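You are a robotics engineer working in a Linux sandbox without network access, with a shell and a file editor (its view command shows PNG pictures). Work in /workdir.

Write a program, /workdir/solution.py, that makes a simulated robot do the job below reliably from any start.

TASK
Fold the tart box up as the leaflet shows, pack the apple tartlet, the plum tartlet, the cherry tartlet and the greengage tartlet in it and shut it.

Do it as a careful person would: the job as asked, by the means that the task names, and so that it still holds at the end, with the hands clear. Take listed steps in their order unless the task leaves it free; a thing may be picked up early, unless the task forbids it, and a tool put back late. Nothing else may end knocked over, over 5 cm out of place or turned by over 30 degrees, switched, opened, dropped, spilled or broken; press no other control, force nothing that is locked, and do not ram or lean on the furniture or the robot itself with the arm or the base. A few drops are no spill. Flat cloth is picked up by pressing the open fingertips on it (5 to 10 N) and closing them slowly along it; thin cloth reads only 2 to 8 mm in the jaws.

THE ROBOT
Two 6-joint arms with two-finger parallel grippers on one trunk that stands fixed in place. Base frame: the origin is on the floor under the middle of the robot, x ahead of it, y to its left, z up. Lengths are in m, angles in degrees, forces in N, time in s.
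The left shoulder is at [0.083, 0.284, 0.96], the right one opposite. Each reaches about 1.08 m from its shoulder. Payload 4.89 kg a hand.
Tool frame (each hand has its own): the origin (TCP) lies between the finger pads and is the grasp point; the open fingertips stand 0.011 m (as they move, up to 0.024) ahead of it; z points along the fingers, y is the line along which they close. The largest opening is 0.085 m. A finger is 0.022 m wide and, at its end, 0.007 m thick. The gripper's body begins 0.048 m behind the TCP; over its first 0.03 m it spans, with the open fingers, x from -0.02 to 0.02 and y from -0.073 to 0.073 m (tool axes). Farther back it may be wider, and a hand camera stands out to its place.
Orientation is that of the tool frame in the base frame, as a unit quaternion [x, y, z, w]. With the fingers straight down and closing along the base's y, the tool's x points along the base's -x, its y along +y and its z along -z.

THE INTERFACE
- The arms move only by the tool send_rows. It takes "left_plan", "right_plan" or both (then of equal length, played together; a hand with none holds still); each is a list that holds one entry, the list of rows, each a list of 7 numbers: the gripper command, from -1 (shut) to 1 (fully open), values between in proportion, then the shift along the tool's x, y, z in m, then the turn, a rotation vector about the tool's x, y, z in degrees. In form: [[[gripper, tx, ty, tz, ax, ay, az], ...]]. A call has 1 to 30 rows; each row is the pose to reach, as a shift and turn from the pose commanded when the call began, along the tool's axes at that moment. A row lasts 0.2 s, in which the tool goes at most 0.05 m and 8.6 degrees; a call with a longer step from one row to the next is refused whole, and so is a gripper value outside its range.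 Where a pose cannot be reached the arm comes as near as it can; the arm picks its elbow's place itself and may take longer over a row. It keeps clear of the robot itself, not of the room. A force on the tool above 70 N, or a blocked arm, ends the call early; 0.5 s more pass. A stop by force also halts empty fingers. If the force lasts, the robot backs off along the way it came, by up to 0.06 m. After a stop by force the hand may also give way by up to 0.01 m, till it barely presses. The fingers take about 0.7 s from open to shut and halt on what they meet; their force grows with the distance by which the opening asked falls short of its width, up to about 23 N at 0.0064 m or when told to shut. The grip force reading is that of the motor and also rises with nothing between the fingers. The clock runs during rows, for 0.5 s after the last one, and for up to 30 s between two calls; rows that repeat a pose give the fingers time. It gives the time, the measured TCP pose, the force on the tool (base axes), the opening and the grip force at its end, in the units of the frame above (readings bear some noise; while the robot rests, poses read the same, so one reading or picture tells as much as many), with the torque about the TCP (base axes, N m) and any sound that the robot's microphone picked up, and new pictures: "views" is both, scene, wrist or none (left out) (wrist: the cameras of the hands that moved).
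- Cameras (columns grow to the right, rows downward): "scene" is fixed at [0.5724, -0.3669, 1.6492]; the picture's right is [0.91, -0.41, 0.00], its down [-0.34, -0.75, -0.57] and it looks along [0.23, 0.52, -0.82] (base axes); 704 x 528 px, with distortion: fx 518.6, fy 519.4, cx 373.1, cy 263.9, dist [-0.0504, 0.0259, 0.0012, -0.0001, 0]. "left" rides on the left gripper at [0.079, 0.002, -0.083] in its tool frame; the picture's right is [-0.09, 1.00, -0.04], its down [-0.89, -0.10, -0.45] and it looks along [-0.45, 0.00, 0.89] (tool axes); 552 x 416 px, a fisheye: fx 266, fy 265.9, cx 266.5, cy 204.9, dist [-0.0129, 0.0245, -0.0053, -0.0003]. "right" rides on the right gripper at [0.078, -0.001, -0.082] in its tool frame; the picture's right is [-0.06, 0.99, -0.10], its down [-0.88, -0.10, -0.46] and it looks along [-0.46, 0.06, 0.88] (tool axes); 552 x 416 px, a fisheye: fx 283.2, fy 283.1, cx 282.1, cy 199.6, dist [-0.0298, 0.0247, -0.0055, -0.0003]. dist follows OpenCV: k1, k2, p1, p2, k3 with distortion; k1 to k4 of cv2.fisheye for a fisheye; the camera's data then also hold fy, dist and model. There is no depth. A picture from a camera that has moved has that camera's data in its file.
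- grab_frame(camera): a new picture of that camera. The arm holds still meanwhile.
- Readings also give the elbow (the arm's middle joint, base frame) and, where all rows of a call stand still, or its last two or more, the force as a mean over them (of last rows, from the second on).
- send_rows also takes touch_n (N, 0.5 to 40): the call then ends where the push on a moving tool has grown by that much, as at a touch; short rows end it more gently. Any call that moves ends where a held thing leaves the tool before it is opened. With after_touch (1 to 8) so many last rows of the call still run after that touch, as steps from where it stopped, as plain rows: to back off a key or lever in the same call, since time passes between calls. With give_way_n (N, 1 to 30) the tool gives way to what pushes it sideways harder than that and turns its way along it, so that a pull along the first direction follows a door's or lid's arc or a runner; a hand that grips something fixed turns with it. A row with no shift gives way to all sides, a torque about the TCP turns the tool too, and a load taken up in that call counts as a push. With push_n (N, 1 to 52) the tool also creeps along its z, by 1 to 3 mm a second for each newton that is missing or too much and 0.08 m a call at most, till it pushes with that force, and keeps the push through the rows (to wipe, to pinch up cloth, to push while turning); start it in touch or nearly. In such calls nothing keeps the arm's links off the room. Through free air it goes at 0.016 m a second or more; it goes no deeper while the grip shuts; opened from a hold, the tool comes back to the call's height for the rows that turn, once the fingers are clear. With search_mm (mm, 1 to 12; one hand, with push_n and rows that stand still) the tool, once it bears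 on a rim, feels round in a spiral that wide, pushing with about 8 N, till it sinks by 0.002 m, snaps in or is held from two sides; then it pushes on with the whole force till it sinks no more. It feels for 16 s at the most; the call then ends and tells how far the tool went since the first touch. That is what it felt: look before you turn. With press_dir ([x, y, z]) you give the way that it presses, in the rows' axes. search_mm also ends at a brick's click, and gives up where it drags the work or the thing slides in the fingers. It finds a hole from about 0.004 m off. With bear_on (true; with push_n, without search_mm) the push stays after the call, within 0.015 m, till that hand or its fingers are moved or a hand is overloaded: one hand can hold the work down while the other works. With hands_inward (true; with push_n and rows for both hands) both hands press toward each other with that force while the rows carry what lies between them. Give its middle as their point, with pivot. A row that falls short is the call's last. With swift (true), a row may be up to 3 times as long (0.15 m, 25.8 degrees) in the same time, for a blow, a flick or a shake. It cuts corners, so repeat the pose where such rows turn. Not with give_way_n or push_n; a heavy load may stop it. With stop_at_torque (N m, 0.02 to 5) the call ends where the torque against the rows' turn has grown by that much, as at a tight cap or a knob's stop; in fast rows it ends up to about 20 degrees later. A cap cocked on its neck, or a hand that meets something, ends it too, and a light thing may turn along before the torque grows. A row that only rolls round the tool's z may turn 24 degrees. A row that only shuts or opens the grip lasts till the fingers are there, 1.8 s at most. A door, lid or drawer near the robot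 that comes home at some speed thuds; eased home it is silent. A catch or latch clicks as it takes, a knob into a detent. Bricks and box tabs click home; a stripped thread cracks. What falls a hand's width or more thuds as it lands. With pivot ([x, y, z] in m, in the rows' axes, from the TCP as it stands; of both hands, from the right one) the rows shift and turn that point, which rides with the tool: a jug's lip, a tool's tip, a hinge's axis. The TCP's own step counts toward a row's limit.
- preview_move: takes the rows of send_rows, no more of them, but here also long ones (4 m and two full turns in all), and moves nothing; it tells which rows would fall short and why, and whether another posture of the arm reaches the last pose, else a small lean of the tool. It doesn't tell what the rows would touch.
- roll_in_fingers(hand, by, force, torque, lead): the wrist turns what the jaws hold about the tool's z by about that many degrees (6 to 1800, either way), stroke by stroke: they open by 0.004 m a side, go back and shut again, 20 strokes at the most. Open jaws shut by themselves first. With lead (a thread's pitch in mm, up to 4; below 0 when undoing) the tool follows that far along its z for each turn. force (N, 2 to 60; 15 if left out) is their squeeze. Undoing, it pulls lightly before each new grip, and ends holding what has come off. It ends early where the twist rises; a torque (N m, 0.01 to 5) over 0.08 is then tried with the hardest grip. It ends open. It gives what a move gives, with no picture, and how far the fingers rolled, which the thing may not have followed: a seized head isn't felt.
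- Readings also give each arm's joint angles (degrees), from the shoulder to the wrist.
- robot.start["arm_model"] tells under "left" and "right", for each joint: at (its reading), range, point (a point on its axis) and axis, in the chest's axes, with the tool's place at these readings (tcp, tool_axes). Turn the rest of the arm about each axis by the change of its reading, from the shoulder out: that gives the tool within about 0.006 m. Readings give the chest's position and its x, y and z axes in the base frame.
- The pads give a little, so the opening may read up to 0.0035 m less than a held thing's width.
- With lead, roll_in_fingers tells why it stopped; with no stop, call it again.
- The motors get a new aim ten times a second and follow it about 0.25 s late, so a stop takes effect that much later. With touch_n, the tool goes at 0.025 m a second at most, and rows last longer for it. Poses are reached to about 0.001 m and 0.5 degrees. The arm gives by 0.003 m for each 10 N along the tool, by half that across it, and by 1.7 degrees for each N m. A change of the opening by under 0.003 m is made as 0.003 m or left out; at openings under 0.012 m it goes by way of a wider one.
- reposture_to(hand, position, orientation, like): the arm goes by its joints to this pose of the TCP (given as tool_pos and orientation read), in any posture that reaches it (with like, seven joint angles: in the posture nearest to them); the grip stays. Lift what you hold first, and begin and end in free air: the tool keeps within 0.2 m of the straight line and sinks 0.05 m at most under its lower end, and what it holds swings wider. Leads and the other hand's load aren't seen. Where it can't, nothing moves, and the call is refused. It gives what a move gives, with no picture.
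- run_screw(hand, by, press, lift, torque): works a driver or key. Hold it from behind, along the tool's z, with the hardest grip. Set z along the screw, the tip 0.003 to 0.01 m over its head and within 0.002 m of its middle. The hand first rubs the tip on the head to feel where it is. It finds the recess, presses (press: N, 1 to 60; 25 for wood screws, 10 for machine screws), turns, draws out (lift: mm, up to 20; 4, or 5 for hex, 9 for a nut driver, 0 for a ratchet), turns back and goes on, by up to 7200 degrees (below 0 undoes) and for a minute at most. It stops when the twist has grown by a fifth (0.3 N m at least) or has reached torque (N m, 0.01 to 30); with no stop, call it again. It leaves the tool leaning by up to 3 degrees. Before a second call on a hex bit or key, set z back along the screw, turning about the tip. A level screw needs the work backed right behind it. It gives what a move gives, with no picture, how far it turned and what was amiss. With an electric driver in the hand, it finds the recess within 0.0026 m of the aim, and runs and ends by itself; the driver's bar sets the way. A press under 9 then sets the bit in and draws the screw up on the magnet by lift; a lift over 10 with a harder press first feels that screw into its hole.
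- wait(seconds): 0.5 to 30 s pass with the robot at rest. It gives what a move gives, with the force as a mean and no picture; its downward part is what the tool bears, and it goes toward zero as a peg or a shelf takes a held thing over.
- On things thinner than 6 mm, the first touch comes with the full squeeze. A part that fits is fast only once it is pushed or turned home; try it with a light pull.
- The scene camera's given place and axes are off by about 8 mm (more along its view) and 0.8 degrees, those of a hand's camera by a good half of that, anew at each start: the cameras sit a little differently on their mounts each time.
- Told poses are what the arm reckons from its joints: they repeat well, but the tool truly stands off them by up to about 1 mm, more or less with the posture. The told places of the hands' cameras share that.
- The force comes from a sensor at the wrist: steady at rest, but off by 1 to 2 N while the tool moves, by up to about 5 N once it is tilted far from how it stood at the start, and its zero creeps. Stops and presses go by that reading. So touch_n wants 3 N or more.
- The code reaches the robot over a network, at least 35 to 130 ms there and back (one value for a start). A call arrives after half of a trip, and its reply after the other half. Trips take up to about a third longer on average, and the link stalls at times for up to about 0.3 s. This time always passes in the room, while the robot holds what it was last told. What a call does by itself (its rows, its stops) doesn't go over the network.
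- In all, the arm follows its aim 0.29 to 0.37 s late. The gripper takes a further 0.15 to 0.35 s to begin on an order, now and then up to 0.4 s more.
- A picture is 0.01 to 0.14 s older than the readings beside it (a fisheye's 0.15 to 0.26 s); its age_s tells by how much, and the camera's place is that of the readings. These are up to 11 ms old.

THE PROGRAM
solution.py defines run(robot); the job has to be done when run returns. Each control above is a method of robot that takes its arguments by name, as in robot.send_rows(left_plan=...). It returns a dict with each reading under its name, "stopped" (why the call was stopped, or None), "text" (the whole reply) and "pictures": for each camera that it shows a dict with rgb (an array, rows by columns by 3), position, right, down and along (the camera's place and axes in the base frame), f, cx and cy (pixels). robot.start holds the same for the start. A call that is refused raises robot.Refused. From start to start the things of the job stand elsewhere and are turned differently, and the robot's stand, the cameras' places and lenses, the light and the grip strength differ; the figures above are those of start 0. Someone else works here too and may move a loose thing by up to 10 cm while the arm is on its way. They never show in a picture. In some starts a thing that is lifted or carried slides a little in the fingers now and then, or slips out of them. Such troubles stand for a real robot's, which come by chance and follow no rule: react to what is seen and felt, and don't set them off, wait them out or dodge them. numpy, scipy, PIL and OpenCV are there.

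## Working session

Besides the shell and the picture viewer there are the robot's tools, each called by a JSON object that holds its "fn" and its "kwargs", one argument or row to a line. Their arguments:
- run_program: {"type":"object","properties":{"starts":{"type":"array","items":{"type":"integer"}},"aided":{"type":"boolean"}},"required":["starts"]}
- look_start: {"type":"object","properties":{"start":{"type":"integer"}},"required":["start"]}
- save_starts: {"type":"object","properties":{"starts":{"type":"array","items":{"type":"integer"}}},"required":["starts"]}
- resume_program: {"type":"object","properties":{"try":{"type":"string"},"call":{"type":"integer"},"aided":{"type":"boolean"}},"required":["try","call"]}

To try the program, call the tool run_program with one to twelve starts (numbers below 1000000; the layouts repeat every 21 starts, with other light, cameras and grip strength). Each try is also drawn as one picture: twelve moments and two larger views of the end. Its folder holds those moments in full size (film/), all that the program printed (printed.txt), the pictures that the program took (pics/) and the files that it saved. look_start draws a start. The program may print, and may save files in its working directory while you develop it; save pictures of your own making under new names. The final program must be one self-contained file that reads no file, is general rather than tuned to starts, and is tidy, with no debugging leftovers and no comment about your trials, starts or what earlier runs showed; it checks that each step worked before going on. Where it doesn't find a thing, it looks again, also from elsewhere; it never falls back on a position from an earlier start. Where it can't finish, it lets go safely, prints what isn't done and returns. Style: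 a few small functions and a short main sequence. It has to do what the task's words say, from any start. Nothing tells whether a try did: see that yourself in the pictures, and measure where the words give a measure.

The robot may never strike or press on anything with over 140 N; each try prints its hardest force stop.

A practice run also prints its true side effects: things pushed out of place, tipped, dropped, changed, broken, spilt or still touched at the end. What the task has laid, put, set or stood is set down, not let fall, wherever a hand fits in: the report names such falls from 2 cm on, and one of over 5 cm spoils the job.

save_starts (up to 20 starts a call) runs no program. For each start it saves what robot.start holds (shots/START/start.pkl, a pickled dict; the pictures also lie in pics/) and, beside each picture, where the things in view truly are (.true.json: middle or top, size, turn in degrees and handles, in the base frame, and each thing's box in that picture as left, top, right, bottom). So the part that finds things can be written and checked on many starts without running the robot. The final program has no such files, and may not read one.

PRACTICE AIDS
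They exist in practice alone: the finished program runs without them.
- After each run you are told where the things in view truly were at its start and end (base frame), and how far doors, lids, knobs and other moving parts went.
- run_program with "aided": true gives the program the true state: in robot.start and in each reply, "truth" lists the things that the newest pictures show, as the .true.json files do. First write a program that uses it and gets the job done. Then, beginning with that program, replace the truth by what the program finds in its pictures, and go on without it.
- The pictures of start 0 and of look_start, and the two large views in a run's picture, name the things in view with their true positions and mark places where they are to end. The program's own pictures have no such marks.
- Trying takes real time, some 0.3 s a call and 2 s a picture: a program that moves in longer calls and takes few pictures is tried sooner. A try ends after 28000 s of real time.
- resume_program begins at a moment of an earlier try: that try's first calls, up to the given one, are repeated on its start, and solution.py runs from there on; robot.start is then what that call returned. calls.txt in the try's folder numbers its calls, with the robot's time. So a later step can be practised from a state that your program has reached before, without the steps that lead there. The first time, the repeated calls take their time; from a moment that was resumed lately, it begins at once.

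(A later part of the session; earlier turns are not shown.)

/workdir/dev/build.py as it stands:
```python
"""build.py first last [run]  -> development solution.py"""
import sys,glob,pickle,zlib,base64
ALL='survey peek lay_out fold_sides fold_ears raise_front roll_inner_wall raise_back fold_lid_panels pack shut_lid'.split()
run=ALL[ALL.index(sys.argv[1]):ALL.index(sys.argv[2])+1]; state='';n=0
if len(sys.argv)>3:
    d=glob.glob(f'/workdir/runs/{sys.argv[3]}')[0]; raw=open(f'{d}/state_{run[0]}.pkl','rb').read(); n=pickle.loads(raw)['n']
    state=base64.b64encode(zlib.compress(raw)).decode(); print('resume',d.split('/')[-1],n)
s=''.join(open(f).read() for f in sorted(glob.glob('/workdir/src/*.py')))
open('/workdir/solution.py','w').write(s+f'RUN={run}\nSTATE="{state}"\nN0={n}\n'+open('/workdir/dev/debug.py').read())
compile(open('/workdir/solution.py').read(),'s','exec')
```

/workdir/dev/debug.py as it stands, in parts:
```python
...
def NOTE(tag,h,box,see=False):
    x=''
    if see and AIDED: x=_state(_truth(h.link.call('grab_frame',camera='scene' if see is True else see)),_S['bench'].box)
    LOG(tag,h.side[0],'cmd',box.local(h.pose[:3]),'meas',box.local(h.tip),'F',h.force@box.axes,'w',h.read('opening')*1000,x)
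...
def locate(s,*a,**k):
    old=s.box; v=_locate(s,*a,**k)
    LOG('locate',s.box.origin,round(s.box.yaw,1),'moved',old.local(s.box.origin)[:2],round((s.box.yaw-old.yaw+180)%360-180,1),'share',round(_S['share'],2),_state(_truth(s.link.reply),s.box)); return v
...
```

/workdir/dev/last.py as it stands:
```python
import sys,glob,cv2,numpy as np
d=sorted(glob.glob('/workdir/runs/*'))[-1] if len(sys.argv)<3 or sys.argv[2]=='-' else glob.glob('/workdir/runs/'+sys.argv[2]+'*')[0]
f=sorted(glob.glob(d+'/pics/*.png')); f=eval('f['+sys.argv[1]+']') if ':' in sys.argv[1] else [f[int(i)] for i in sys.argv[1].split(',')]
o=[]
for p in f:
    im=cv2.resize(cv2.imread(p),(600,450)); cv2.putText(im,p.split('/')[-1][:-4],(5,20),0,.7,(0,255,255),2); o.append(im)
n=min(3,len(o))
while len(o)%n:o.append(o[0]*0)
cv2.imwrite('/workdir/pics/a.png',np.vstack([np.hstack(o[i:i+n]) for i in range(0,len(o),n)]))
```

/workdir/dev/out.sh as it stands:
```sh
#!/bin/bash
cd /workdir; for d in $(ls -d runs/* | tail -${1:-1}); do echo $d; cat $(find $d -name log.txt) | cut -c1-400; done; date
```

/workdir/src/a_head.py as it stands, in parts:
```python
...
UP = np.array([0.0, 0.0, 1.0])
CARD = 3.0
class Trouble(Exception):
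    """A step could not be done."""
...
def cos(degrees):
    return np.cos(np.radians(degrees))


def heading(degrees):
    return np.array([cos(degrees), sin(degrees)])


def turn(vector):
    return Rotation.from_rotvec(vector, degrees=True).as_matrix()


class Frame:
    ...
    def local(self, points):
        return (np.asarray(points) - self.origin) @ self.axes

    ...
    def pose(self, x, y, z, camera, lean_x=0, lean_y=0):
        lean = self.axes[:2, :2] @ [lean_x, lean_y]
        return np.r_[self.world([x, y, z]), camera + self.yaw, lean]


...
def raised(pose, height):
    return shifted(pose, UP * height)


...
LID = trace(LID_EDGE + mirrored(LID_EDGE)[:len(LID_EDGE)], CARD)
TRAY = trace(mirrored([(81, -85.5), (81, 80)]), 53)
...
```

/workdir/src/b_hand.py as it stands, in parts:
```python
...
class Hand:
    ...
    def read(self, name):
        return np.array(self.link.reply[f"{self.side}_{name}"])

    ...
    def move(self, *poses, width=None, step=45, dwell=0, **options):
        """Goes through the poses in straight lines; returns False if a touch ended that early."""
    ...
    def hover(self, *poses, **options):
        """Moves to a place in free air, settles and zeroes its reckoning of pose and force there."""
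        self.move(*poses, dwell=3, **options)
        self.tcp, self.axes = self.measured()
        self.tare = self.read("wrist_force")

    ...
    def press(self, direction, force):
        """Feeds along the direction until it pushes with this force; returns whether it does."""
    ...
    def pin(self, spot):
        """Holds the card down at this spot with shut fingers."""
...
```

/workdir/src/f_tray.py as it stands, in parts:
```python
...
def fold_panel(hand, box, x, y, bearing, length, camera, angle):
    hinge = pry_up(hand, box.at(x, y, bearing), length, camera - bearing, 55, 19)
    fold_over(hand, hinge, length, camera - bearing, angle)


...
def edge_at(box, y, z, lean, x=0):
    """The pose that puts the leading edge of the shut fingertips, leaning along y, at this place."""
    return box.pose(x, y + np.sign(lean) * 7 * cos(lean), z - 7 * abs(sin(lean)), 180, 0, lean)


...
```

{"fn": "resume_program", "kwargs": {
  "try": "038_start0",
  "call": 116,
  "aided": true
}}

```text
start 0: the program ran to its end; ended at 534 s after 101 calls; force stops 0; side effects: none; picture: runs/039_start0/film.png
truly, at the start (base frame, m): tart box middle [0.833, 0.425, 0.74], turned -178.0 degrees; apple tartlet middle [0.957, -0.135, 0.761], turned -59.0 degrees; tart box inside top [0.833, 0.424, 0.742], turned -178.0 degrees; plum tartlet middle [0.842, -0.204, 0.761], turned -137.0 degrees; cherry tartlet middle [0.939, -0.214, 0.761], turned 58.0 degrees; greengage tartlet middle [0.892, -0.118, 0.761], turned -175.0 degrees; tart box right side middle [0.728, 0.422, 0.74], turned to -0.0 degrees (shut 90.0, open 0.0); tart box right back ear middle [0.731, 0.313, 0.74], turned to 0.0 degrees (shut 90.0, open 0.0); tart box right front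 ear middle [0.725, 0.532, 0.74], turned to -0.0 degrees (shut 90.0, open 0.0); tart box back wall middle [0.836, 0.315, 0.74], turned to -0.0 degrees (shut 90.0, open 0.0); tart box right lid wing middle [0.744, 0.205, 0.74], turned to 0.0 degrees (shut 90.0, open 0.0); tart box front wall middle [0.83, 0.535, 0.74], turned to -0.0 degrees (shut 90.0, open 0.0); tart box wall top middle [0.829, 0.564, 0.74], turned to -0.0 degrees (shut 90.0, open 0.0); tart box lid middle [0.839, 0.211, 0.74], turned to 0.0 degrees (shut 90.0, open 0.0); tart box inner wall middle [0.828, 0.592, 0.74], turned to 0.0 degrees (shut 90.0, open 0.0); tart box left side middle [0.937, 0.428, 0.74], turned to -0.0 degrees (shut 90.0, open 0.0)
truly, at the end (base frame, m): tart box middle [0.739, 0.092, 0.74], turned 1.0 degrees; apple tartlet middle [0.957, -0.135, 0.761], turned -59.0 degrees; tart box inside top [0.739, 0.094, 0.742], turned 1.0 degrees; plum tartlet middle [0.842, -0.204, 0.761], turned -137.0 degrees; cherry tartlet middle [0.939, -0.214, 0.761], turned 58.0 degrees; greengage tartlet middle [0.892, -0.118, 0.761], turned -175.0 degrees; tart box left back ear middle [0.687, 0.174, 0.766], turned to 85.4 degrees (shut 90.0, open 0.0); tart box right back ear middle [0.789, 0.178, 0.767], turned to 80.1 degrees (shut 90.0, open 0.0); tart box back wall middle [0.737, 0.2, 0.749], turned to 19.1 degrees (shut 90.0, open 0.0); tart box left side middle [0.659, 0.091, 0.766], turned to 89.6 degrees (shut 90.0, open 0.0); tart box right side middle [0.818, 0.093, 0.766], turned to 88.6 degrees (shut 90.0, open 0.0); tart box wall top middle [0.74, 0.011, 0.792], turned to 80.0 degrees (shut 90.0, open 0.0); tart box inner wall middle [0.74, 0.015, 0.767], turned to 99.0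 degrees (shut 90.0, open 0.0); tart box front wall middle [0.74, 0.008, 0.766], turned to 89.5 degrees (shut 90.0, open 0.0); tart box left front ear middle [0.69, 0.01, 0.766], turned to 89.6 degrees (shut 90.0, open 0.0); tart box lid flap middle [0.735, 0.371, 0.807], turned to 103.3 degrees (shut 90.0, open 0.0)
truly, parts that move: tart box right side turns from 90 (shut) to 0 (open) degrees: -0 at the start, -0 to 135.7 on the way, 88.6 at the end; tart box right back ear turns from 90 (shut) to 0 (open) degrees: 0 at the start, -2.5 to 138.1 on the way, 80.1 at the end; tart box right front ear turns from 90 (shut) to 0 (open) degrees: -0 at the start, -2.5 to 139.6 on the way, 89.9 at the end; tart box back wall turns from 90 (shut) to 0 (open) degrees: -0 at the start, -1.9 to 70.5 on the way, 19.1 at the end; tart box right lid wing turns from 90 (shut) to 0 (open) degrees: 0 at the start, 0 to 143 on the way, 83.6 at the end; tart box front wall turns from 90 (shut) to 0 (open) degrees: -0 at the start, -0.1 to 92.6 on the way, 89.5 at the end; tart box wall top turns from 90 (shut) to 0 (open) degrees: -0 at the start, -2.5 to 87.2 on the way, 80 at the end; tart box lid turns from 90 (shut) to 0 (open) degrees: 0 at the start, -26 to 0.1 on the way, -8 at the end
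```

```bash
cd /workdir && dev/out.sh 1
```

```text
runs/039_start0
#118 336s tipped r cmd [ 45.  -61.8  60.2] meas [ 45.6 -65.   66.7] F [ -0.6 -10.1  12.1] w 0.0 
#121 343s taken l cmd [ -0.  -42.8  57.3] meas [ -0.2 -43.1  61.1] F [-1.5 -1.3  8.9] w 0.0 
#124 349s roll l cmd [  0.  -44.8  45.3] meas [  0.  -44.   51.2] F [-1.5 -0.9 13.8] w 0.0 
#125 350s roll l cmd [  0.  -47.8  35.3] meas [  0.2 -46.   45. ] F [-6.2  1.7 24.3] w 0.0 
#126 352s roll l cmd [ -0.  -53.8  23.3] meas [  0.1 -50.2  37.8] F [-9.7  6.3 32.5] w 0.0 
#127 354s roll l cmd [ -0.  -62.8  14.3] meas [  0.2 -55.7  30.6] F [-11.5  14.7  37.3] w 0.0 
#128 355s roll l cmd [ -0.  -70.8   9.3] meas [  2.1 -64.2  17.5] F [-0.3 13.3 16. ] w 0.0 
#129 356s roll l cmd [ -0.  -74.8   7.3] meas [  0.7 -72.4   8. ] F [1.3 4.6 2.8] w 0.0 
#130 358s roll l cmd [  0.  -78.8   5.3] meas [  0.9 -74.8   7.5] F [ 0.6 10.   4.3] w 0.0 
#134 364s pinned l cmd [ -0.  -76.8  -2.6] meas [  1.1 -73.    6. ] F [-1.6  7.3 20.2] w 0.0 
#139 370s latch r cmd [  0.  -79.9  47.1] meas [  0.5 -80.8  56.9] F [-3.3 -6.8 18.4] w 0.0 
#143 375s latch r cmd [  0.  -79.9  33.5] meas [  0.5 -79.7  55.2] F [-7.  -7.9 39.1] w 0.0 
#144 376s    > ['heard: click, click']
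#147 380s latch r cmd [  0.  -79.9  23.7] meas [  0.9 -79.3  54.4] F [-11.6 -11.7  55.1] w 0.0 
#152 388s == done roll_inner_wall true [ 1.1 -6.2 -0.2] -0.3 tilt 0 FW=90 IW=94 LBE=86 LFE=90 LS=89 RBE=80 RFE=90 RS=89 WT=86
#154 395s locate [742.8 172.8 738.7] -2.7 moved [ 1.  -7.7] -0.3 share 0.78 true [ 0.   1.5 -0.2] 0.1 tilt 0 FW=90 IW=94 LBE=86 LFE=90 LS=89 RBE=80 RFE=90 RS=89 WT=86
#158 402s pinch r cmd [-79.  25.  24.] meas [-79.1  25.2  23.8] F [-0.8 -0.7  1.5] w 3.2 
#162 408s under l cmd [-64. 120.  14.] meas [-64.5 120.   14.2] F [ 0.1  0.4 -1.2] w 0.0 true [-1.1  0.5 39.8] -0.5 tilt 1 BW=-2 FW=90 IW=94 LBE=86 LFE=90 LS=90 RBE=80 WT=86
#165 414s back up l cmd [-64.   96.5  43.5] meas [-64.4 102.7  37. ] F [ -3.   16.4 -12.1] w 0.0 true [ 2.8 -3.7  8.8] -3.0 tilt 6 BW=70 FW=90 IW=99 LBE=88 LFE=90 LLW=-15 LS=89 L=-26 RBE=88 WT=80
#169 420s released l cmd [-150.  125.  100.] meas [-150.7  124.3  100. ] F [ 0.4  0.1 -0.7] w 0.0 true [-1.1  0.3 -0.2] -0.3 tilt 0 BW=19 FW=90 IW=99 LBE=86 LFE=90 LLW=-2 LS=90 RBE=80 RS=89 WT=80
#170 420s == done raise_back true [-1.1  0.3 -0.2] -0.3 tilt 0 BW=19 FW=90 IW=99 LBE=86 LFE=90 LLW=-2 LS=90 RBE=80 RS=89 WT=80
#177 434s lid down r cmd [  0.1 178.1   3.8] meas [  0.1 178.1   3.8] F [ 4.1  1.5 37.7] w 0.0 true [-1.   5.3 26.8] -0.3 tilt 19 BW=18 IW=99 LBE=85 LS=90 RBE=80 RS=89
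#178 438s locate [740.1  93.4 738.7] 0.9 moved [-0.   0.7] -0.1 share 1.0 true [-1.   4.6 26.8] -0.2 tilt 19 BW=18 IW=99 LBE=85 LS=90 RBE=80 RS=89
#180 441s down l cmd [55.  0. -2.] meas [55.   0.   0.2] F [-1.7  0.4  4. ] w 0.0 
#182 444s edge l cmd [40.2  0.  -2. ] meas [46.   0.3  0.7] F [17.1  0.8  0.2] w 0.0 
#183 448s lifted l cmd [24.1  0.  29. ] meas [28.4  0.4 33.7] F [ 9.9 -0.5  4.3] w 0.0 
#187 461s over l cmd [-22.6   0.   20.3] meas [-22.1  -0.1  21.7] F [ 1.  -0.8  3.5] w 0.0 
#190 467s down l cmd [55.  0. -2.] meas [54.7  0.  -2. ] F [ 0.1 -0.2  0. ] w 0.0 
#194 472s edge l cmd [41.5 -0.  -0.5] meas [48.2 -0.7 -0.9] F [19.6 -2.1  4.6] w 0.0 
#195 476s lifted l cmd [25.9  0.  28.3] meas [28.3 -0.6 31.7] F [10.3 -1.8  9.8] w 0.0 
#199 489s over l cmd [-22.6   0.   20.3] meas [-23.    0.   21.8] F [ 2.1 -0.7  2.8] w 0.0 
#203 498s down l cmd [56.  0. -2.] meas [56.  -0.5  0.3] F [-0.6  1.6  5.4] w 0.0 
#206 502s edge l cmd [40. -0. -2.] meas [47.4 -0.9  0.5] F [17.7  1.5  4.4] w 0.0 
#207 507s lifted l cmd [24.3  0.  28.6] meas [28.8 -1.1 34.1] F [11.6  0.7 10. ] w 0.0 
#211 525s over l cmd [-28.7   0.    6.1] meas [-28.9   0.4   7.4] F [ 0.2 -0.7  6.2] w 0.0 
#213 527s flap l cmd [  0.5 297.7  87.4] meas [  0.4 298.3  86.7] F [ 0.8  0.2 -0.5] w 0.0 true [-1.   3.9 26.8] 0.2 tilt 19 BW=18 IW=99 LBE=85 LLW=84 LS=90 LF=103 RBE=80 RLW=84 RS=89
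#217 534s == done fold_lid_panels true [-1.3 -1.4 -0.2] -0.0 tilt 0 BW=19 FW=90 IW=99 LBE=85 LS=90 L=-8 LF=103 RBE=80 RS=89 WT=80
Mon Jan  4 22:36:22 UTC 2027
```

```bash
cd /workdir && cat > src/g_lid.py <<'E'
# ---------------------------------------------------------------- the back wall and the lid

BACK_CREASE = np.array([84, CARD / 2])


def rocked(y, z, angle):
    """Where a point of the tray gets to when the tray rocks up on its back crease."""
    return BACK_CREASE + turn(-UP * angle)[:2, :2] @ ([y, z] - BACK_CREASE)


def find_tray(bench):
    return bench.locate(bench.right, TRAY, bench.box.pose(0, -10, 50, 270, 0, -10), 210)


def shift_tray(bench, choose_place):
    """Carries the tray by its near side wall to the chosen place."""
    hand = bench.right

    def grip(box, height):
        return box.pose(-79, 12, 32 + height, 270, 0, -25)

    for _ in range(4):
        find_tray(bench)
        box, goal = bench.box, choose_place(bench)
        if np.linalg.norm(goal.origin - box.origin) < 12 and abs(goal.yaw - box.yaw) < 4:
            return
        hand.hover(grip(box, 60), grip(box, 32), width=30)
        if hand.move(grip(box, 0), touch_n=6):
            hand.move(width=0, dwell=4)
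            NOTE("pinch", hand, box)
            if hand.read("opening") > 0.001:
                hand.move(grip(box, 6), grip(goal, 6), grip(goal, 0), step=12, dwell=2)
                bench.box = goal
        hand.move(width=30, dwell=3)
        hand.move(raised(hand.pose, 60))
    raise Trouble("the tray could not be moved")


def raise_back(bench):
    """The left hand holds the back wall flat while the right rolls the tray up square to it."""
    left, right = bench.left, bench.right
    left.move(bench.box.pose(0, 260, 120, 180, 0, 45), width=0)
    shift_tray(bench, packing_place)
    box = bench.box
    right.hover(edge_at(box, -100, 90, -42), edge_at(box, -97, 38, -42))
    left.hover(box.pose(0, 160, 70, 180, 0, 45), box.pose(0, 126, 25, 180, 0, 45))
    left.pin(box.pose(0, 120, CARD, 180, 0, 45))
    right.move(edge_at(box, -85, 38, -42), step=4, dwell=2)
    right.press(box.axes[:, 1], 8)
    NOTE("front", right, box)
    y = box.local(right.pose[:3])[1] + 7 * cos(42)
    arc = [edge_at(box, *rocked(y, 38, a), -42 + a / 4) for a in range(0, 91, 3)]
    right.move(*arc, dwell=2)
    NOTE("back up", right, box, True)
    folded = np.linalg.norm(right.force) > 1.5
    right.move(*arc[:12:-1], edge_at(box, *rocked(y - 12, 38, 30), -35), edge_at(box, *rocked(y - 50, 38, 30), -35))
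    NOTE("released", left, box, True)
    left.move(raised(left.pose, 16), step=4)
    left.hover(box.pose(0, 120, 50, 180, 0, 15), box.pose(0, 120, 200, 180, 0, 15), step=12)
    if not folded:
        raise Trouble("the back wall was not folded")


def fold_lid_panels(bench):
    """The right hand rocks the lid down onto the table and holds it; the left folds its wings and flap."""
    left, right, box = bench.left, bench.right, bench.box
    arc = [box.pose(0, *(BACK_CREASE + 94 * heading(a) + [0, 5]), 180, 0, -25) for a in range(55, 4, -5)]
    left.move(box.pose(-50, 360, 240, 90))
    right.hover(box.pose(0, -90, 190, 180, 0, -25), box.pose(0, 90, 190, 180, 0, -25), arc[0], width=0)
    right.move(*arc)
    right.pin(box.pose(0, 178, CARD, 180, 0, -25))
    NOTE("lid down", right, box, True)
    bench.locate(left, LID, box.pose(0, 280, 0, 90), 260)
    for side in (1, -1):
        fold_panel(left, bench.box, side * 74.6, 255, 90 - side * 90, 43, 90, 150)
    left.move(bench.box.pose(0, 350, 90, 90))
    fold_panel(left, bench.box, 0, 293, 90, 44, 180, 175)
    NOTE("flap", left, box, True)
    left.move(bench.box.pose(0, 420, 140, 180, 0, 30))
    right.move(raised(right.pose, 16), step=4)
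    right.hover(*(raised(pose, 10) for pose in arc[::-1]))
    right.move(*(edge_at(box, *rocked(-73, 62, a), -10) for a in range(54, -1, -6)))
    right.move(raised(right.pose, 50))


E
python3 dev/build.py raise_back fold_lid_panels 039_start0
```

```text
resume 039_start0 152
```

{"fn": "resume_program", "kwargs": {
  "try": "039_start0",
  "call": 152,
  "aided": true
}}

```text
start 0: the program ran to its end; ended at 562 s after 74 calls; force stops 0; side effects: none; picture: runs/040_start0/film.png
truly, at the start (base frame, m): tart box middle [0.833, 0.425, 0.74], turned -178.0 degrees; apple tartlet middle [0.957, -0.135, 0.761], turned -59.0 degrees; tart box inside top [0.833, 0.424, 0.742], turned -178.0 degrees; plum tartlet middle [0.842, -0.204, 0.761], turned -137.0 degrees; cherry tartlet middle [0.939, -0.214, 0.761], turned 58.0 degrees; greengage tartlet middle [0.892, -0.118, 0.761], turned -175.0 degrees; tart box right side middle [0.728, 0.422, 0.74], turned to -0.0 degrees (shut 90.0, open 0.0); tart box right back ear middle [0.731, 0.313, 0.74], turned to 0.0 degrees (shut 90.0, open 0.0); tart box right front ear middle [0.725, 0.532, 0.74], turned to -0.0 degrees (shut 90.0, open 0.0); tart box back wall middle [0.836, 0.315, 0.74], turned to -0.0 degrees (shut 90.0, open 0.0); tart box right lid wing middle [0.744, 0.205, 0.74], turned to 0.0 degrees (shut 90.0, open 0.0); tart box front wall middle [0.83, 0.535, 0.74], turned to -0.0 degrees (shut 90.0, open 0.0); tart box wall top middle [0.829, 0.564, 0.74], turned to -0.0 degrees (shut 90.0, open 0.0); tart box lid middle [0.839, 0.211, 0.74], turned to 0.0 degrees (shut 90.0, open 0.0); tart box inner wall middle [0.828, 0.592, 0.74], turned to 0.0 degrees (shut 90.0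, open 0.0); tart box left side middle [0.937, 0.428, 0.74], turned to -0.0 degrees (shut 90.0, open 0.0)
truly, at the end (base frame, m): tart box middle [0.745, 0.092, 0.74], turned 1.0 degrees; apple tartlet middle [0.957, -0.135, 0.761], turned -59.0 degrees; tart box inside top [0.745, 0.094, 0.742], turned 1.0 degrees; plum tartlet middle [0.842, -0.204, 0.761], turned -137.0 degrees; cherry tartlet middle [0.939, -0.214, 0.761], turned 58.0 degrees; greengage tartlet middle [0.892, -0.118, 0.761], turned -175.0 degrees; tart box wall top middle [0.747, 0.011, 0.793], turned to 71.2 degrees (shut 90.0, open 0.0); tart box inner wall middle [0.747, 0.015, 0.768], turned to 107.6 degrees (shut 90.0, open 0.0); tart box front wall middle [0.747, 0.008, 0.766], turned to 89.8 degrees (shut 90.0, open 0.0); tart box left front ear middle [0.696, 0.01, 0.767], turned to 89.6 degrees (shut 90.0, open 0.0); tart box left side middle [0.666, 0.09, 0.766], turned to 88.4 degrees (shut 90.0, open 0.0); tart box right side middle [0.825, 0.093, 0.766], turned to 88.4 degrees (shut 90.0, open 0.0); tart box lid flap middle [0.74, 0.35, 0.849], turned to 103.3 degrees (shut 90.0, open 0.0); tart box left back ear middle [0.692, 0.174, 0.767], turned to 85.1 degrees (shut 90.0, open 0.0); tart box right back ear middle [0.795, 0.178, 0.767], turned to 81.3 degrees (shut 90.0, open 0.0); tart box back wall middle [0.743, 0.199, 0.752], turned to 26.7 degrees (shut 90.0, open 0.0)
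truly, parts that move: tart box right side turns from 90 (shut) to 0 (open) degrees: -0 at the start, -0 to 89.1 on the way, 88.4 at the end; tart box right back ear turns from 90 (shut) to 0 (open) degrees: 0 at the start, 0 to 89.6 on the way, 81.3 at the end; tart box right front ear turns from 90 (shut) to 0 (open) degrees: -0 at the start, -0 to 92.4 on the way, 89.6 at the end; tart box back wall turns from 90 (shut) to 0 (open) degrees: -0 at the start, -0.1 to 89.7 on the way, 26.7 at the end; tart box right lid wing turns from 90 (shut) to 0 (open) degrees: 0 at the start, 0 to 142.4 on the way, 83.2 at the end; tart box front wall turns from 90 (shut) to 0 (open) degrees: -0 at the start, -0 to 91.1 on the way, 89.8 at the end; tart box wall top turns from 90 (shut) to 0 (open) degrees: -0 at the start, -0 to 87.2 on the way, 71.2 at the end; tart box lid turns from 90 (shut) to 0 (open) degrees: 0 at the start, -0.8 to 1.3 on the way, -0.8 at the end
```

```bash
cd /workdir && dev/out.sh 1; python3 dev/last.py "0:9"
```

```text
runs/040_start0
#154 394s locate [742.8 172.8 738.7] -2.7 moved [ 1.  -7.6] -0.4 share 0.79 true [ 0.   1.5 -0.2] 0.2 tilt 0 IW=94 LBE=86 LS=89 RBE=80 RS=89 WT=86
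#157 400s pinch r cmd [-79.  12.  32.] meas [-79.   12.3  31.8] F [ 0.1  0.6 -0.3] w 3.2 
#161 408s locate [745.3  91.3 738.7] 0.9 moved [ 0.2 -1.5] -0.1 share 0.93 true [-0.4  1.7 -0.2] -0.1 tilt 0 FW=90 IW=94 LBE=86 LFE=90 LS=89 RBE=80 RS=89 WT=86
#169 424s front r cmd [ -0.  -84.8  33.3] meas [  0.2 -87.2  34.1] F [ 0.5 -7.6  1.5] w 0.0 
#172 432s back up r cmd [  0.  113.9 162.8] meas [  0.4 115.5 171.8] F [ 1.5  0.7 16.2] w 0.0 true [ 0.  85.7 83.8] -0.2 tilt 90 BW=90 FW=90 IW=108 LBE=90 LFE=91 LS=89 RBE=90 RS=88 WT=71
#174 437s released l cmd [  0.3 120.2   6.6] meas [  0.3 120.3   6.5] F [-0.2  1.  41.8] w 0.0 true [-0.1 14.7 43.8] 0.1 tilt 32 BW=32 FW=90 IW=108 LBE=85 LFE=90 RBE=83 WT=71
#177 444s == done raise_back true [-0.1 13.7 43.8] -0.2 tilt 31 BW=31 FW=90 IW=108 LBE=85 LFE=90 LS=89 RBE=83 RS=88 WT=71
#184 458s lid down r cmd [ -0.4 178.1   3.7] meas [ -0.4 178.1   3.7] F [ 4.4  2.6 37.2] w 0.0 true [-0.1 14.1 43.8] 0.2 tilt 31 BW=31 IW=108 LBE=85 LS=89 RBE=82 RS=88
#185 461s locate [745.   94.  738.7] 0.9 moved [-0.3  2.8] 0.0 share 1.0 true [ 0.2 11.3 43.8] 0.2 tilt 31 BW=31 IW=108 LBE=85 LS=88 RBE=82 RS=88
#187 465s down l cmd [55.  0. -2.] meas [55.1 -0.   0.6] F [-1.6 -1.   4.4] w 0.0 
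#190 469s edge l cmd [40.2  0.  -2. ] meas [46.6  0.8  0.6] F [17.4  1.2  0.8] w 0.0 
#191 473s lifted l cmd [24.4 -0.  28.5] meas [29.2  0.9 33.2] F [10.4  0.4  5. ] w 0.0 
#195 486s over l cmd [-22.6   0.   20.3] meas [-22.3  -0.4  22.4] F [ 0.6 -0.4  4.2] w 0.0 
#198 492s down l cmd [55.  0. -2.] meas [55.5  0.3 -1.7] F [ 0.1 -0.3  0.1] w 0.0 
#201 496s edge l cmd [41.3  0.  -0.5] meas [48.  -0.4 -0.4] F [19.  -2.5  4.3] w 0.0 
#202 500s lifted l cmd [25.7  0.  28.2] meas [29.8 -0.6 32.9] F [14.8 -3.4 11.7] w 0.0 
#206 513s over l cmd [-22.6   0.   20.3] meas [-22.5   0.2  21.9] F [ 2.5 -0.4  2.6] w 0.0 
#210 522s down l cmd [56. -0. -2.] meas [55.8 -0.4  0.4] F [-2.5  0.8  4.7] w 0.0 
#213 526s edge l cmd [38.8 -0.  -2. ] meas [46.4 -0.7  0.4] F [18.9 -0.   3.6] w 0.0 
#214 530s lifted l cmd [23.2 -0.  28.4] meas [28.2 -1.  34.2] F [11.5  1.8 10.8] w 0.0 
#218 548s over l cmd [-28.7  -0.    6.1] meas [-28.5  -0.3   7.6] F [ 0.2 -1.1  3.1] w 0.0 
#220 550s flap l cmd [ -0.4 298.8  87.4] meas [  0.  299.2  87.5] F [ 0.2 -0.6 -0.5] w 0.0 true [ 0.2 11.3 43.8] 0.2 tilt 31 BW=31 IW=108 LBE=85 LLW=84 LS=88 LF=103 RBE=82 RLW=83 RS=88
#226 562s == done fold_lid_panels true [ 0.1 -2.2 -0.2] 0.1 tilt 0 BW=27 FW=90 IW=108 LBE=85 LS=88 LF=103 RBE=81 RS=88 WT=71
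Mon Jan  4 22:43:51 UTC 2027
```

View /workdir/pics/a.png

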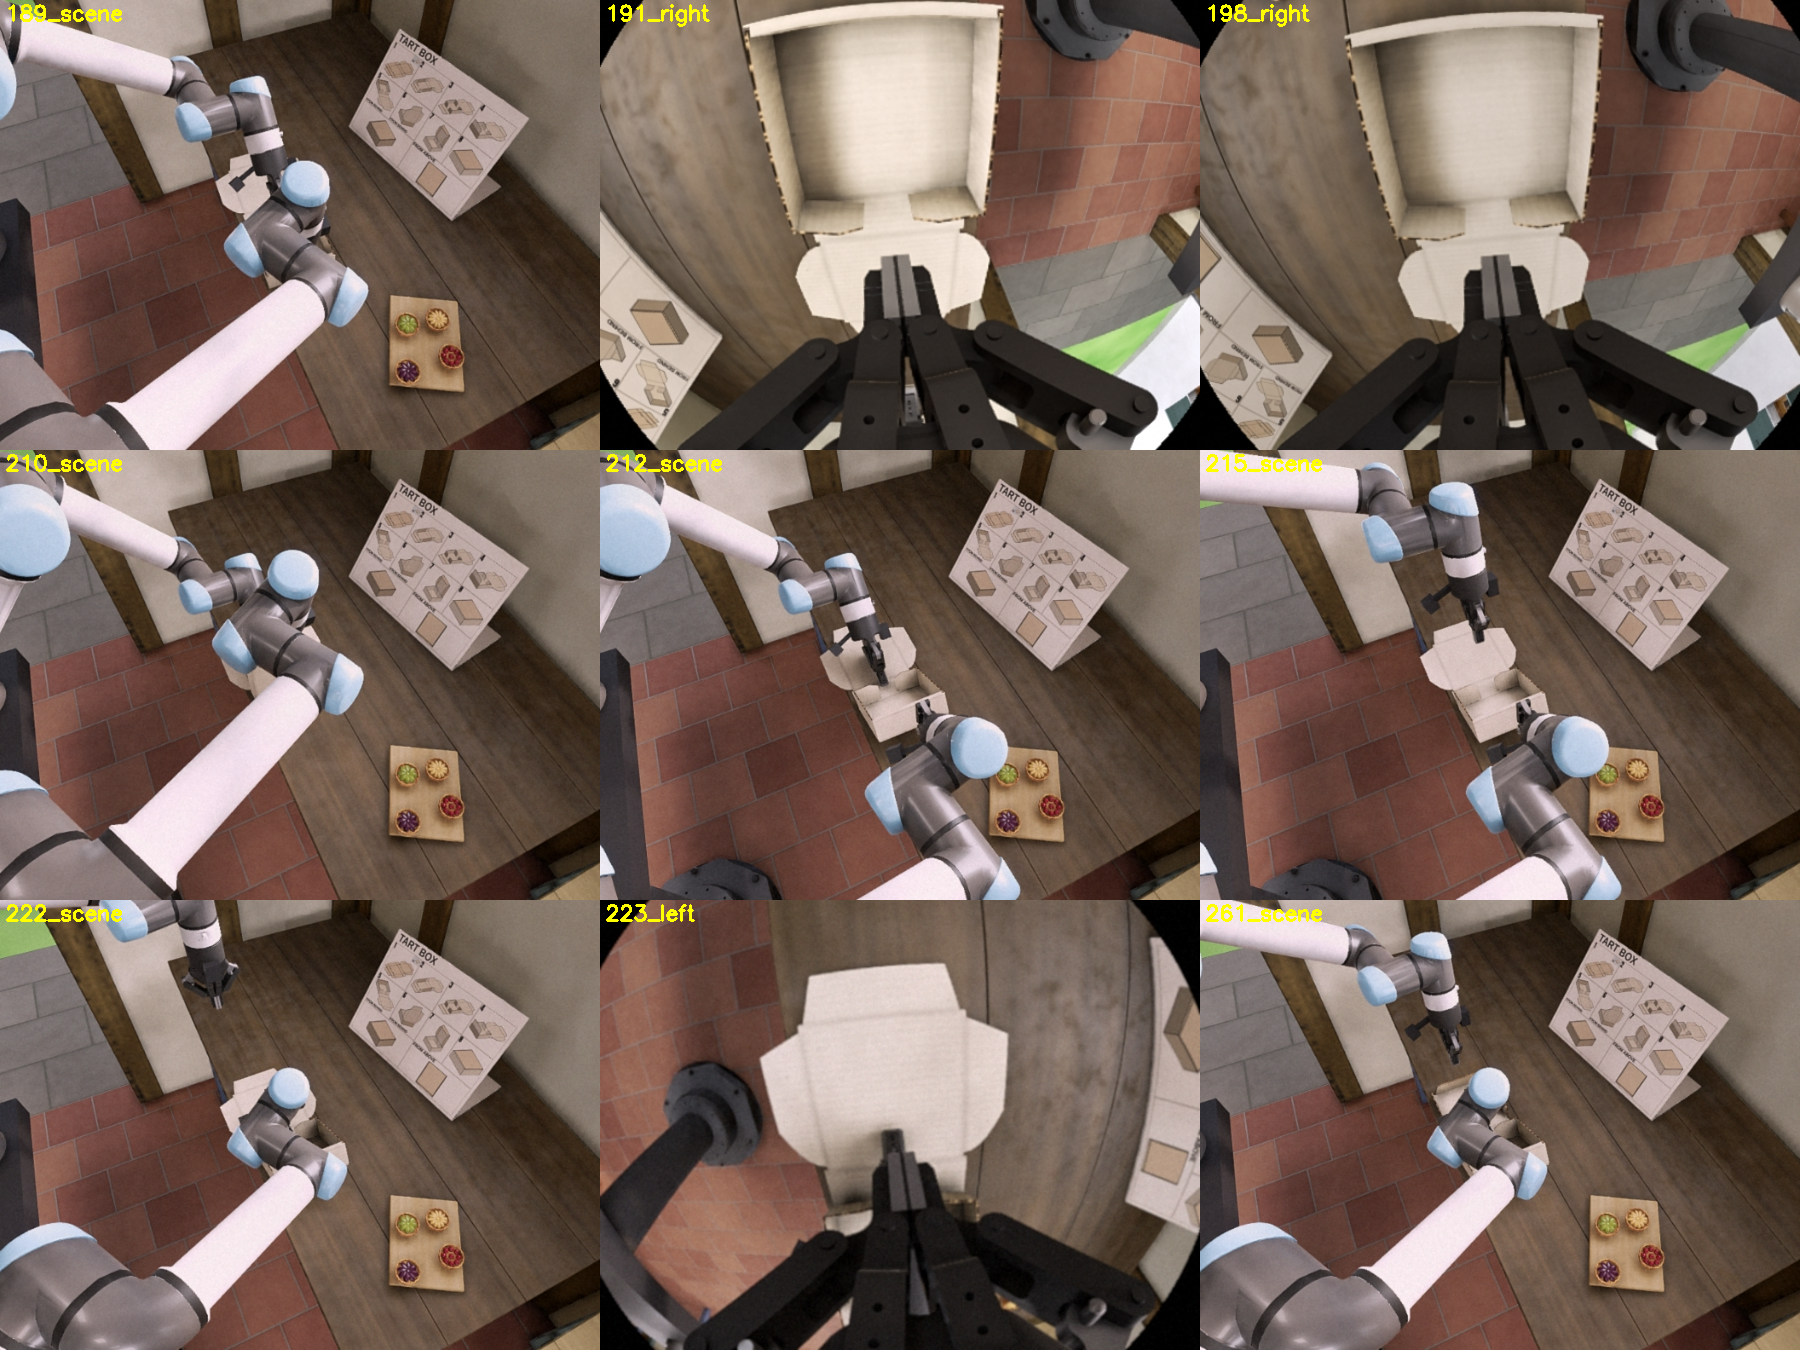

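```bash
cd /workdir && wc -l src/*.py dev/*.py && cat src/a_head.py src/b_hand.py
```

```text
   96 src/a_head.py
  156 src/b_hand.py
  165 src/c_view.py
  126 src/d_plan.py
   96 src/e_bench.py
  164 src/f_tray.py
   85 src/g_lid.py
   10 dev/build.py
   24 dev/cam.py
   86 dev/debug.py
   18 dev/e1.py
    7 dev/e10.py
   12 dev/e11.py
   11 dev/e12.py
    9 dev/e13.py
   12 dev/e14.py
   30 dev/e2.py
   18 dev/e3.py
   24 dev/e4.py
   16 dev/e5.py
   18 dev/e6.py
   16 dev/e7.py
   15 dev/e8.py
   10 dev/e9.py
    6 dev/ed.py
    9 dev/last.py
   89 dev/lib0.py
   29 dev/off.py
  116 dev/prim.py
   11 dev/s1.py
   13 dev/shots.py
   21 dev/t1.py
   21 dev/t2.py
   12 dev/util.py
 1551 total
"""Folds a tart box from its flat blank, packs four tartlets in it and shuts it.

Lengths are in mm, angles in degrees and forces in N. The box's frame has its origin on the table
under the middle of the base, with y toward the lid. A hand's pose is six numbers: the place of
the fingertips, the bearing of the hand's camera, and the lean of the wrist toward x and y.
"""
import cv2
import numpy as np
from scipy.ndimage import distance_transform_edt, gaussian_filter, gaussian_filter1d, map_coordinates
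from scipy.optimize import least_squares
from scipy.spatial.transform import Rotation

UP = np.array([0.0, 0.0, 1.0])
CARD = 3.0


class Trouble(Exception):
    """A step could not be done."""


# ---------------------------------------------------------------- geometry

def sin(degrees):
    return np.sin(np.radians(degrees))


def cos(degrees):
    return np.cos(np.radians(degrees))


def heading(degrees):
    return np.array([cos(degrees), sin(degrees)])


def turn(vector):
    return Rotation.from_rotvec(vector, degrees=True).as_matrix()


class Frame:
    """An upright frame on the table."""

    def __init__(self, x, y, z, yaw):
        self.origin = np.array([x, y, z], float)
        self.yaw = (yaw + 180) % 360 - 180
        self.axes = turn(UP * yaw)

    def world(self, points):
        return np.asarray(points) @ self.axes.T + self.origin

    def local(self, points):
        return (np.asarray(points) - self.origin) @ self.axes

    def at(self, x, y, yaw=0):
        return Frame(*self.world([x, y, 0]), self.yaw + yaw)

    def pose(self, x, y, z, camera, lean_x=0, lean_y=0):
        lean = self.axes[:2, :2] @ [lean_x, lean_y]
        return np.r_[self.world([x, y, z]), camera + self.yaw, lean]


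def shifted(pose, shift):
    return pose + np.r_[shift, 0, 0, 0]


def raised(pose, height):
    return shifted(pose, UP * height)


def trace(corners, z, spacing=5):
    """Points along an anticlockwise outline, with their outward normals."""
    points, normals = [], []
    for a, b in zip(np.array(corners[:-1], float), np.array(corners[1:], float)):
        length = np.linalg.norm(b - a)
        count = int(length / spacing)
        for share in np.arange(1, count) / max(count, 1):
            points.append([*(a + (b - a) * share), z])
            normals.append([(b - a)[1] / length, (a - b)[0] / length, 0])
    return np.array([points, normals])


def mirrored(half):
    return [(-x, y) for x, y in half[::-1]] + half


FRONT_EDGE = [(27, -190.5), (27, -193.5), (60, -193.5), (60, -190.5), (73.5, -190.5), (76.5, -142)]
SIDE_EDGE = [(81.5, -140), (118, -140), (128.5, -121), (128.5, -81), (130, -81), (130, 81), (128.5, 81),
             (128.5, 121), (118, 140), (81.5, 140)]
LID_EDGE = [(75, 141), (91, 148), (100, 158), (109, 172), (117.5, 189), (117.5, 271), (75, 286), (70, 293),
            (58.5, 337)]
HALF = FRONT_EDGE + SIDE_EDGE + LID_EDGE
BLANK = trace(HALF[-1:] + mirrored(HALF), CARD)
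FRONT = trace(mirrored(FRONT_EDGE), CARD)
LID = trace(LID_EDGE + mirrored(LID_EDGE)[:len(LID_EDGE)], CARD)
TRAY = trace(mirrored([(81, -85.5), (81, 80)]), 53)
BOARD = trace([(80, 102)] + mirrored([(80, -102), (80, 102)]), 12)

# ---------------------------------------------------------------- moving

def finger_length(width):
    """How far the fingertips stand ahead of the TCP at this opening."""
    return 24 - 55 * (1 - np.sqrt(1 - ((width / 2 - 6) / 56) ** 2))


def tool_axes(pose):
    return turn([-pose[5], pose[4], 0]) @ turn(UP * pose[3]) @ np.diag([1, -1, -1])


class Link:
    """The robot, with its newest readings and a count of the clicks that it has heard."""

    def __init__(self, robot):
        self.robot, self.reply, self.clicks = robot, robot.start, 0

    def call(self, control, **arguments):
        self.reply = {**self.reply, **getattr(self.robot, control)(**arguments)}
        self.clicks += self.reply["text"].count("click")
        return self.reply


class Hand:
    """One arm. It keeps track of the commanded pose, since rows count from there."""

    def __init__(self, link, side):
        self.link, self.side = link, side
        self.sign = 1 if side == "left" else -1
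        self.shoulder = np.add(link.reply["arm_model"][side]["point"][0], link.reply["chest position"]) * 1000
        self.width = min(self.read("opening") * 1000, 85)
        self.mount, self.tare = np.zeros(6), np.zeros(3)
        self.tcp, self.axes = self.measured()

    def read(self, name):
        return np.array(self.link.reply[f"{self.side}_{name}"])

    def measured(self):
        return self.read("tool_pos") * 1000, Rotation.from_quat(self.read("orientation")).as_matrix()

    @property
    def tip(self):
        """Where the fingertips are measured to be."""
        tcp, axes = self.measured()
        return tcp + axes[:, 2] * finger_length(self.width)

    @property
    def force(self):
        return self.read("wrist_force") - self.tare

    @property
    def pose(self):
        """The commanded pose."""
        wrist = -self.axes[:, 2]
        lean = np.degrees(wrist[:2] / np.sinc(np.arccos(min(wrist[2], 1)) / np.pi))
        x, y, _ = turn([lean[1], -lean[0], 0]) @ self.axes[:, 0]
        return np.r_[self.tcp - wrist * finger_length(self.width), np.degrees(np.arctan2(y, x)), lean]

    def posture(self, poses):
        """The bearing of the arm at these poses, and how much farther it could stretch."""
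        lean = np.linalg.norm(poses[..., 4:], axis=-1, keepdims=True) + 1e-9
        wrist = np.concatenate([poses[..., 4:] / lean * sin(lean), cos(lean)], -1)
        x, y, z = np.moveaxis(poses[..., :3] + 266 * wrist - self.shoulder, -1, 0)
        radius = np.sqrt(np.maximum(x ** 2 + y ** 2 - 134 ** 2, 1))
        bearing = np.degrees(np.arctan2(y, x) + self.sign * np.arctan2(134, radius))
        pitch = np.arctan2(wrist[..., 0] * cos(bearing) + wrist[..., 1] * sin(bearing), wrist[..., 2])
        return bearing, 808 - np.hypot(radius - 100 * np.cos(pitch), z + 100 * np.sin(pitch))

    def feasible(self, pose):
        """The pose within the wrist's range of turn, leaning toward the shoulder if it is too far off."""
        pose = pose.copy()
        for _ in range(90):
            bearing, slack = self.posture(pose)
            if slack > 0:
                break
            pose[4:] -= heading(bearing) / 2
        pose[3] = (pose[3] - bearing) % 360 + bearing
        return pose

    def play(self, track, options):
        """Sends one call's rows; returns why it stopped, if it did."""
        rows = []
        for pose in track:
            axes = tool_axes(pose)
            tcp = pose[:3] - axes[:, 2] * finger_length(self.width)
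            spin = Rotation.from_matrix(self.axes.T @ axes).as_rotvec(degrees=True)
            rows.append([float(v) for v in (self.width / 42.5 - 1, *((tcp - self.tcp) @ self.axes / 1000), *spin)])
        reply = self.link.call("send_rows", **{f"{self.side}_plan": [rows]}, **options)
        fell_short = reply["stopped"] or "short by" in reply["text"]
        self.tcp, self.axes = self.measured() if fell_short else (tcp, axes)
        return reply["stopped"]

    def move(self, *poses, width=None, step=45, dwell=0, **options):
        """Goes through the poses in straight lines; returns False if a touch ended that early."""
        poses = poses or [self.pose]
        self.width = self.width if width is None else width
        track = [self.feasible(self.pose)]
        for pose in map(self.feasible, poses):
            change = pose - track[-1]
            rows = max(np.linalg.norm(change[:3]) / step, np.linalg.norm(change[3:]) / 7, 1)
            track += list(np.linspace(track[-1], pose, int(np.ceil(rows - 1e-6)) + 1)[1:])
        track = track[1:] + track[-1:] * dwell
        while track:
            stopped = self.play(track[:30], options)
            if stopped and "as much as was asked" in stopped:
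                return False
            if stopped and "left the tool" in stopped:
                return self.move(track[-1], step=step, dwell=dwell, **options)
            if stopped:
                raise Trouble(f"the {self.side} hand was stopped: {stopped}")
            track = track[30:]
        return True

    def hover(self, *poses, **options):
        """Moves to a place in free air, settles and zeroes its reckoning of pose and force there."""
        self.move(*poses, dwell=3, **options)
        self.tcp, self.axes = self.measured()
        self.tare = self.read("wrist_force")

    def look(self, *poses, width=0):
        self.hover(*poses, width=width, views="wrist")
        return View(self)

    def viewpoint(self, target, distance):
        """The pose, turned as the target pose is, from which the camera sees that at this distance."""
        pose = target.copy()
        for _ in range(45):
            pose[:3] = target[:3] - tool_axes(pose) @ [79 - 0.17 * distance, 0, distance - 107]
            bearing, slack = self.posture(pose)
            if slack > 5:
                break
            pose[4:] -= heading(bearing)
        return pose

    def wait(self, seconds):
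        self.link.call("wait", seconds=seconds)

    def press(self, direction, force):
        """Feeds along the direction until it pushes with this force; returns whether it does."""
        for _ in range(7):
            lacking = force + self.force @ direction
            if abs(lacking) < 2:
                return True
            self.move(shifted(self.pose, direction * np.clip(lacking / 2.5, -5, 5)), dwell=2)
        return False

    def pin(self, spot):
        """Holds the card down at this spot with shut fingers."""
        spot = raised(spot, np.abs(tool_axes(spot)[2, :2]) @ [11, 7])
        self.move(raised(spot, 8), width=0, step=20)
        self.move(raised(spot, -2), step=5)
        inward = np.r_[-0.2 * heading(self.posture(spot)[0]), -0.98]  # the arm gives outward under load
        self.move(dwell=8, push_n=38, bear_on=True, press_dir=[float(v) for v in inward @ self.axes])
        self.tcp, self.axes = self.measured()
```

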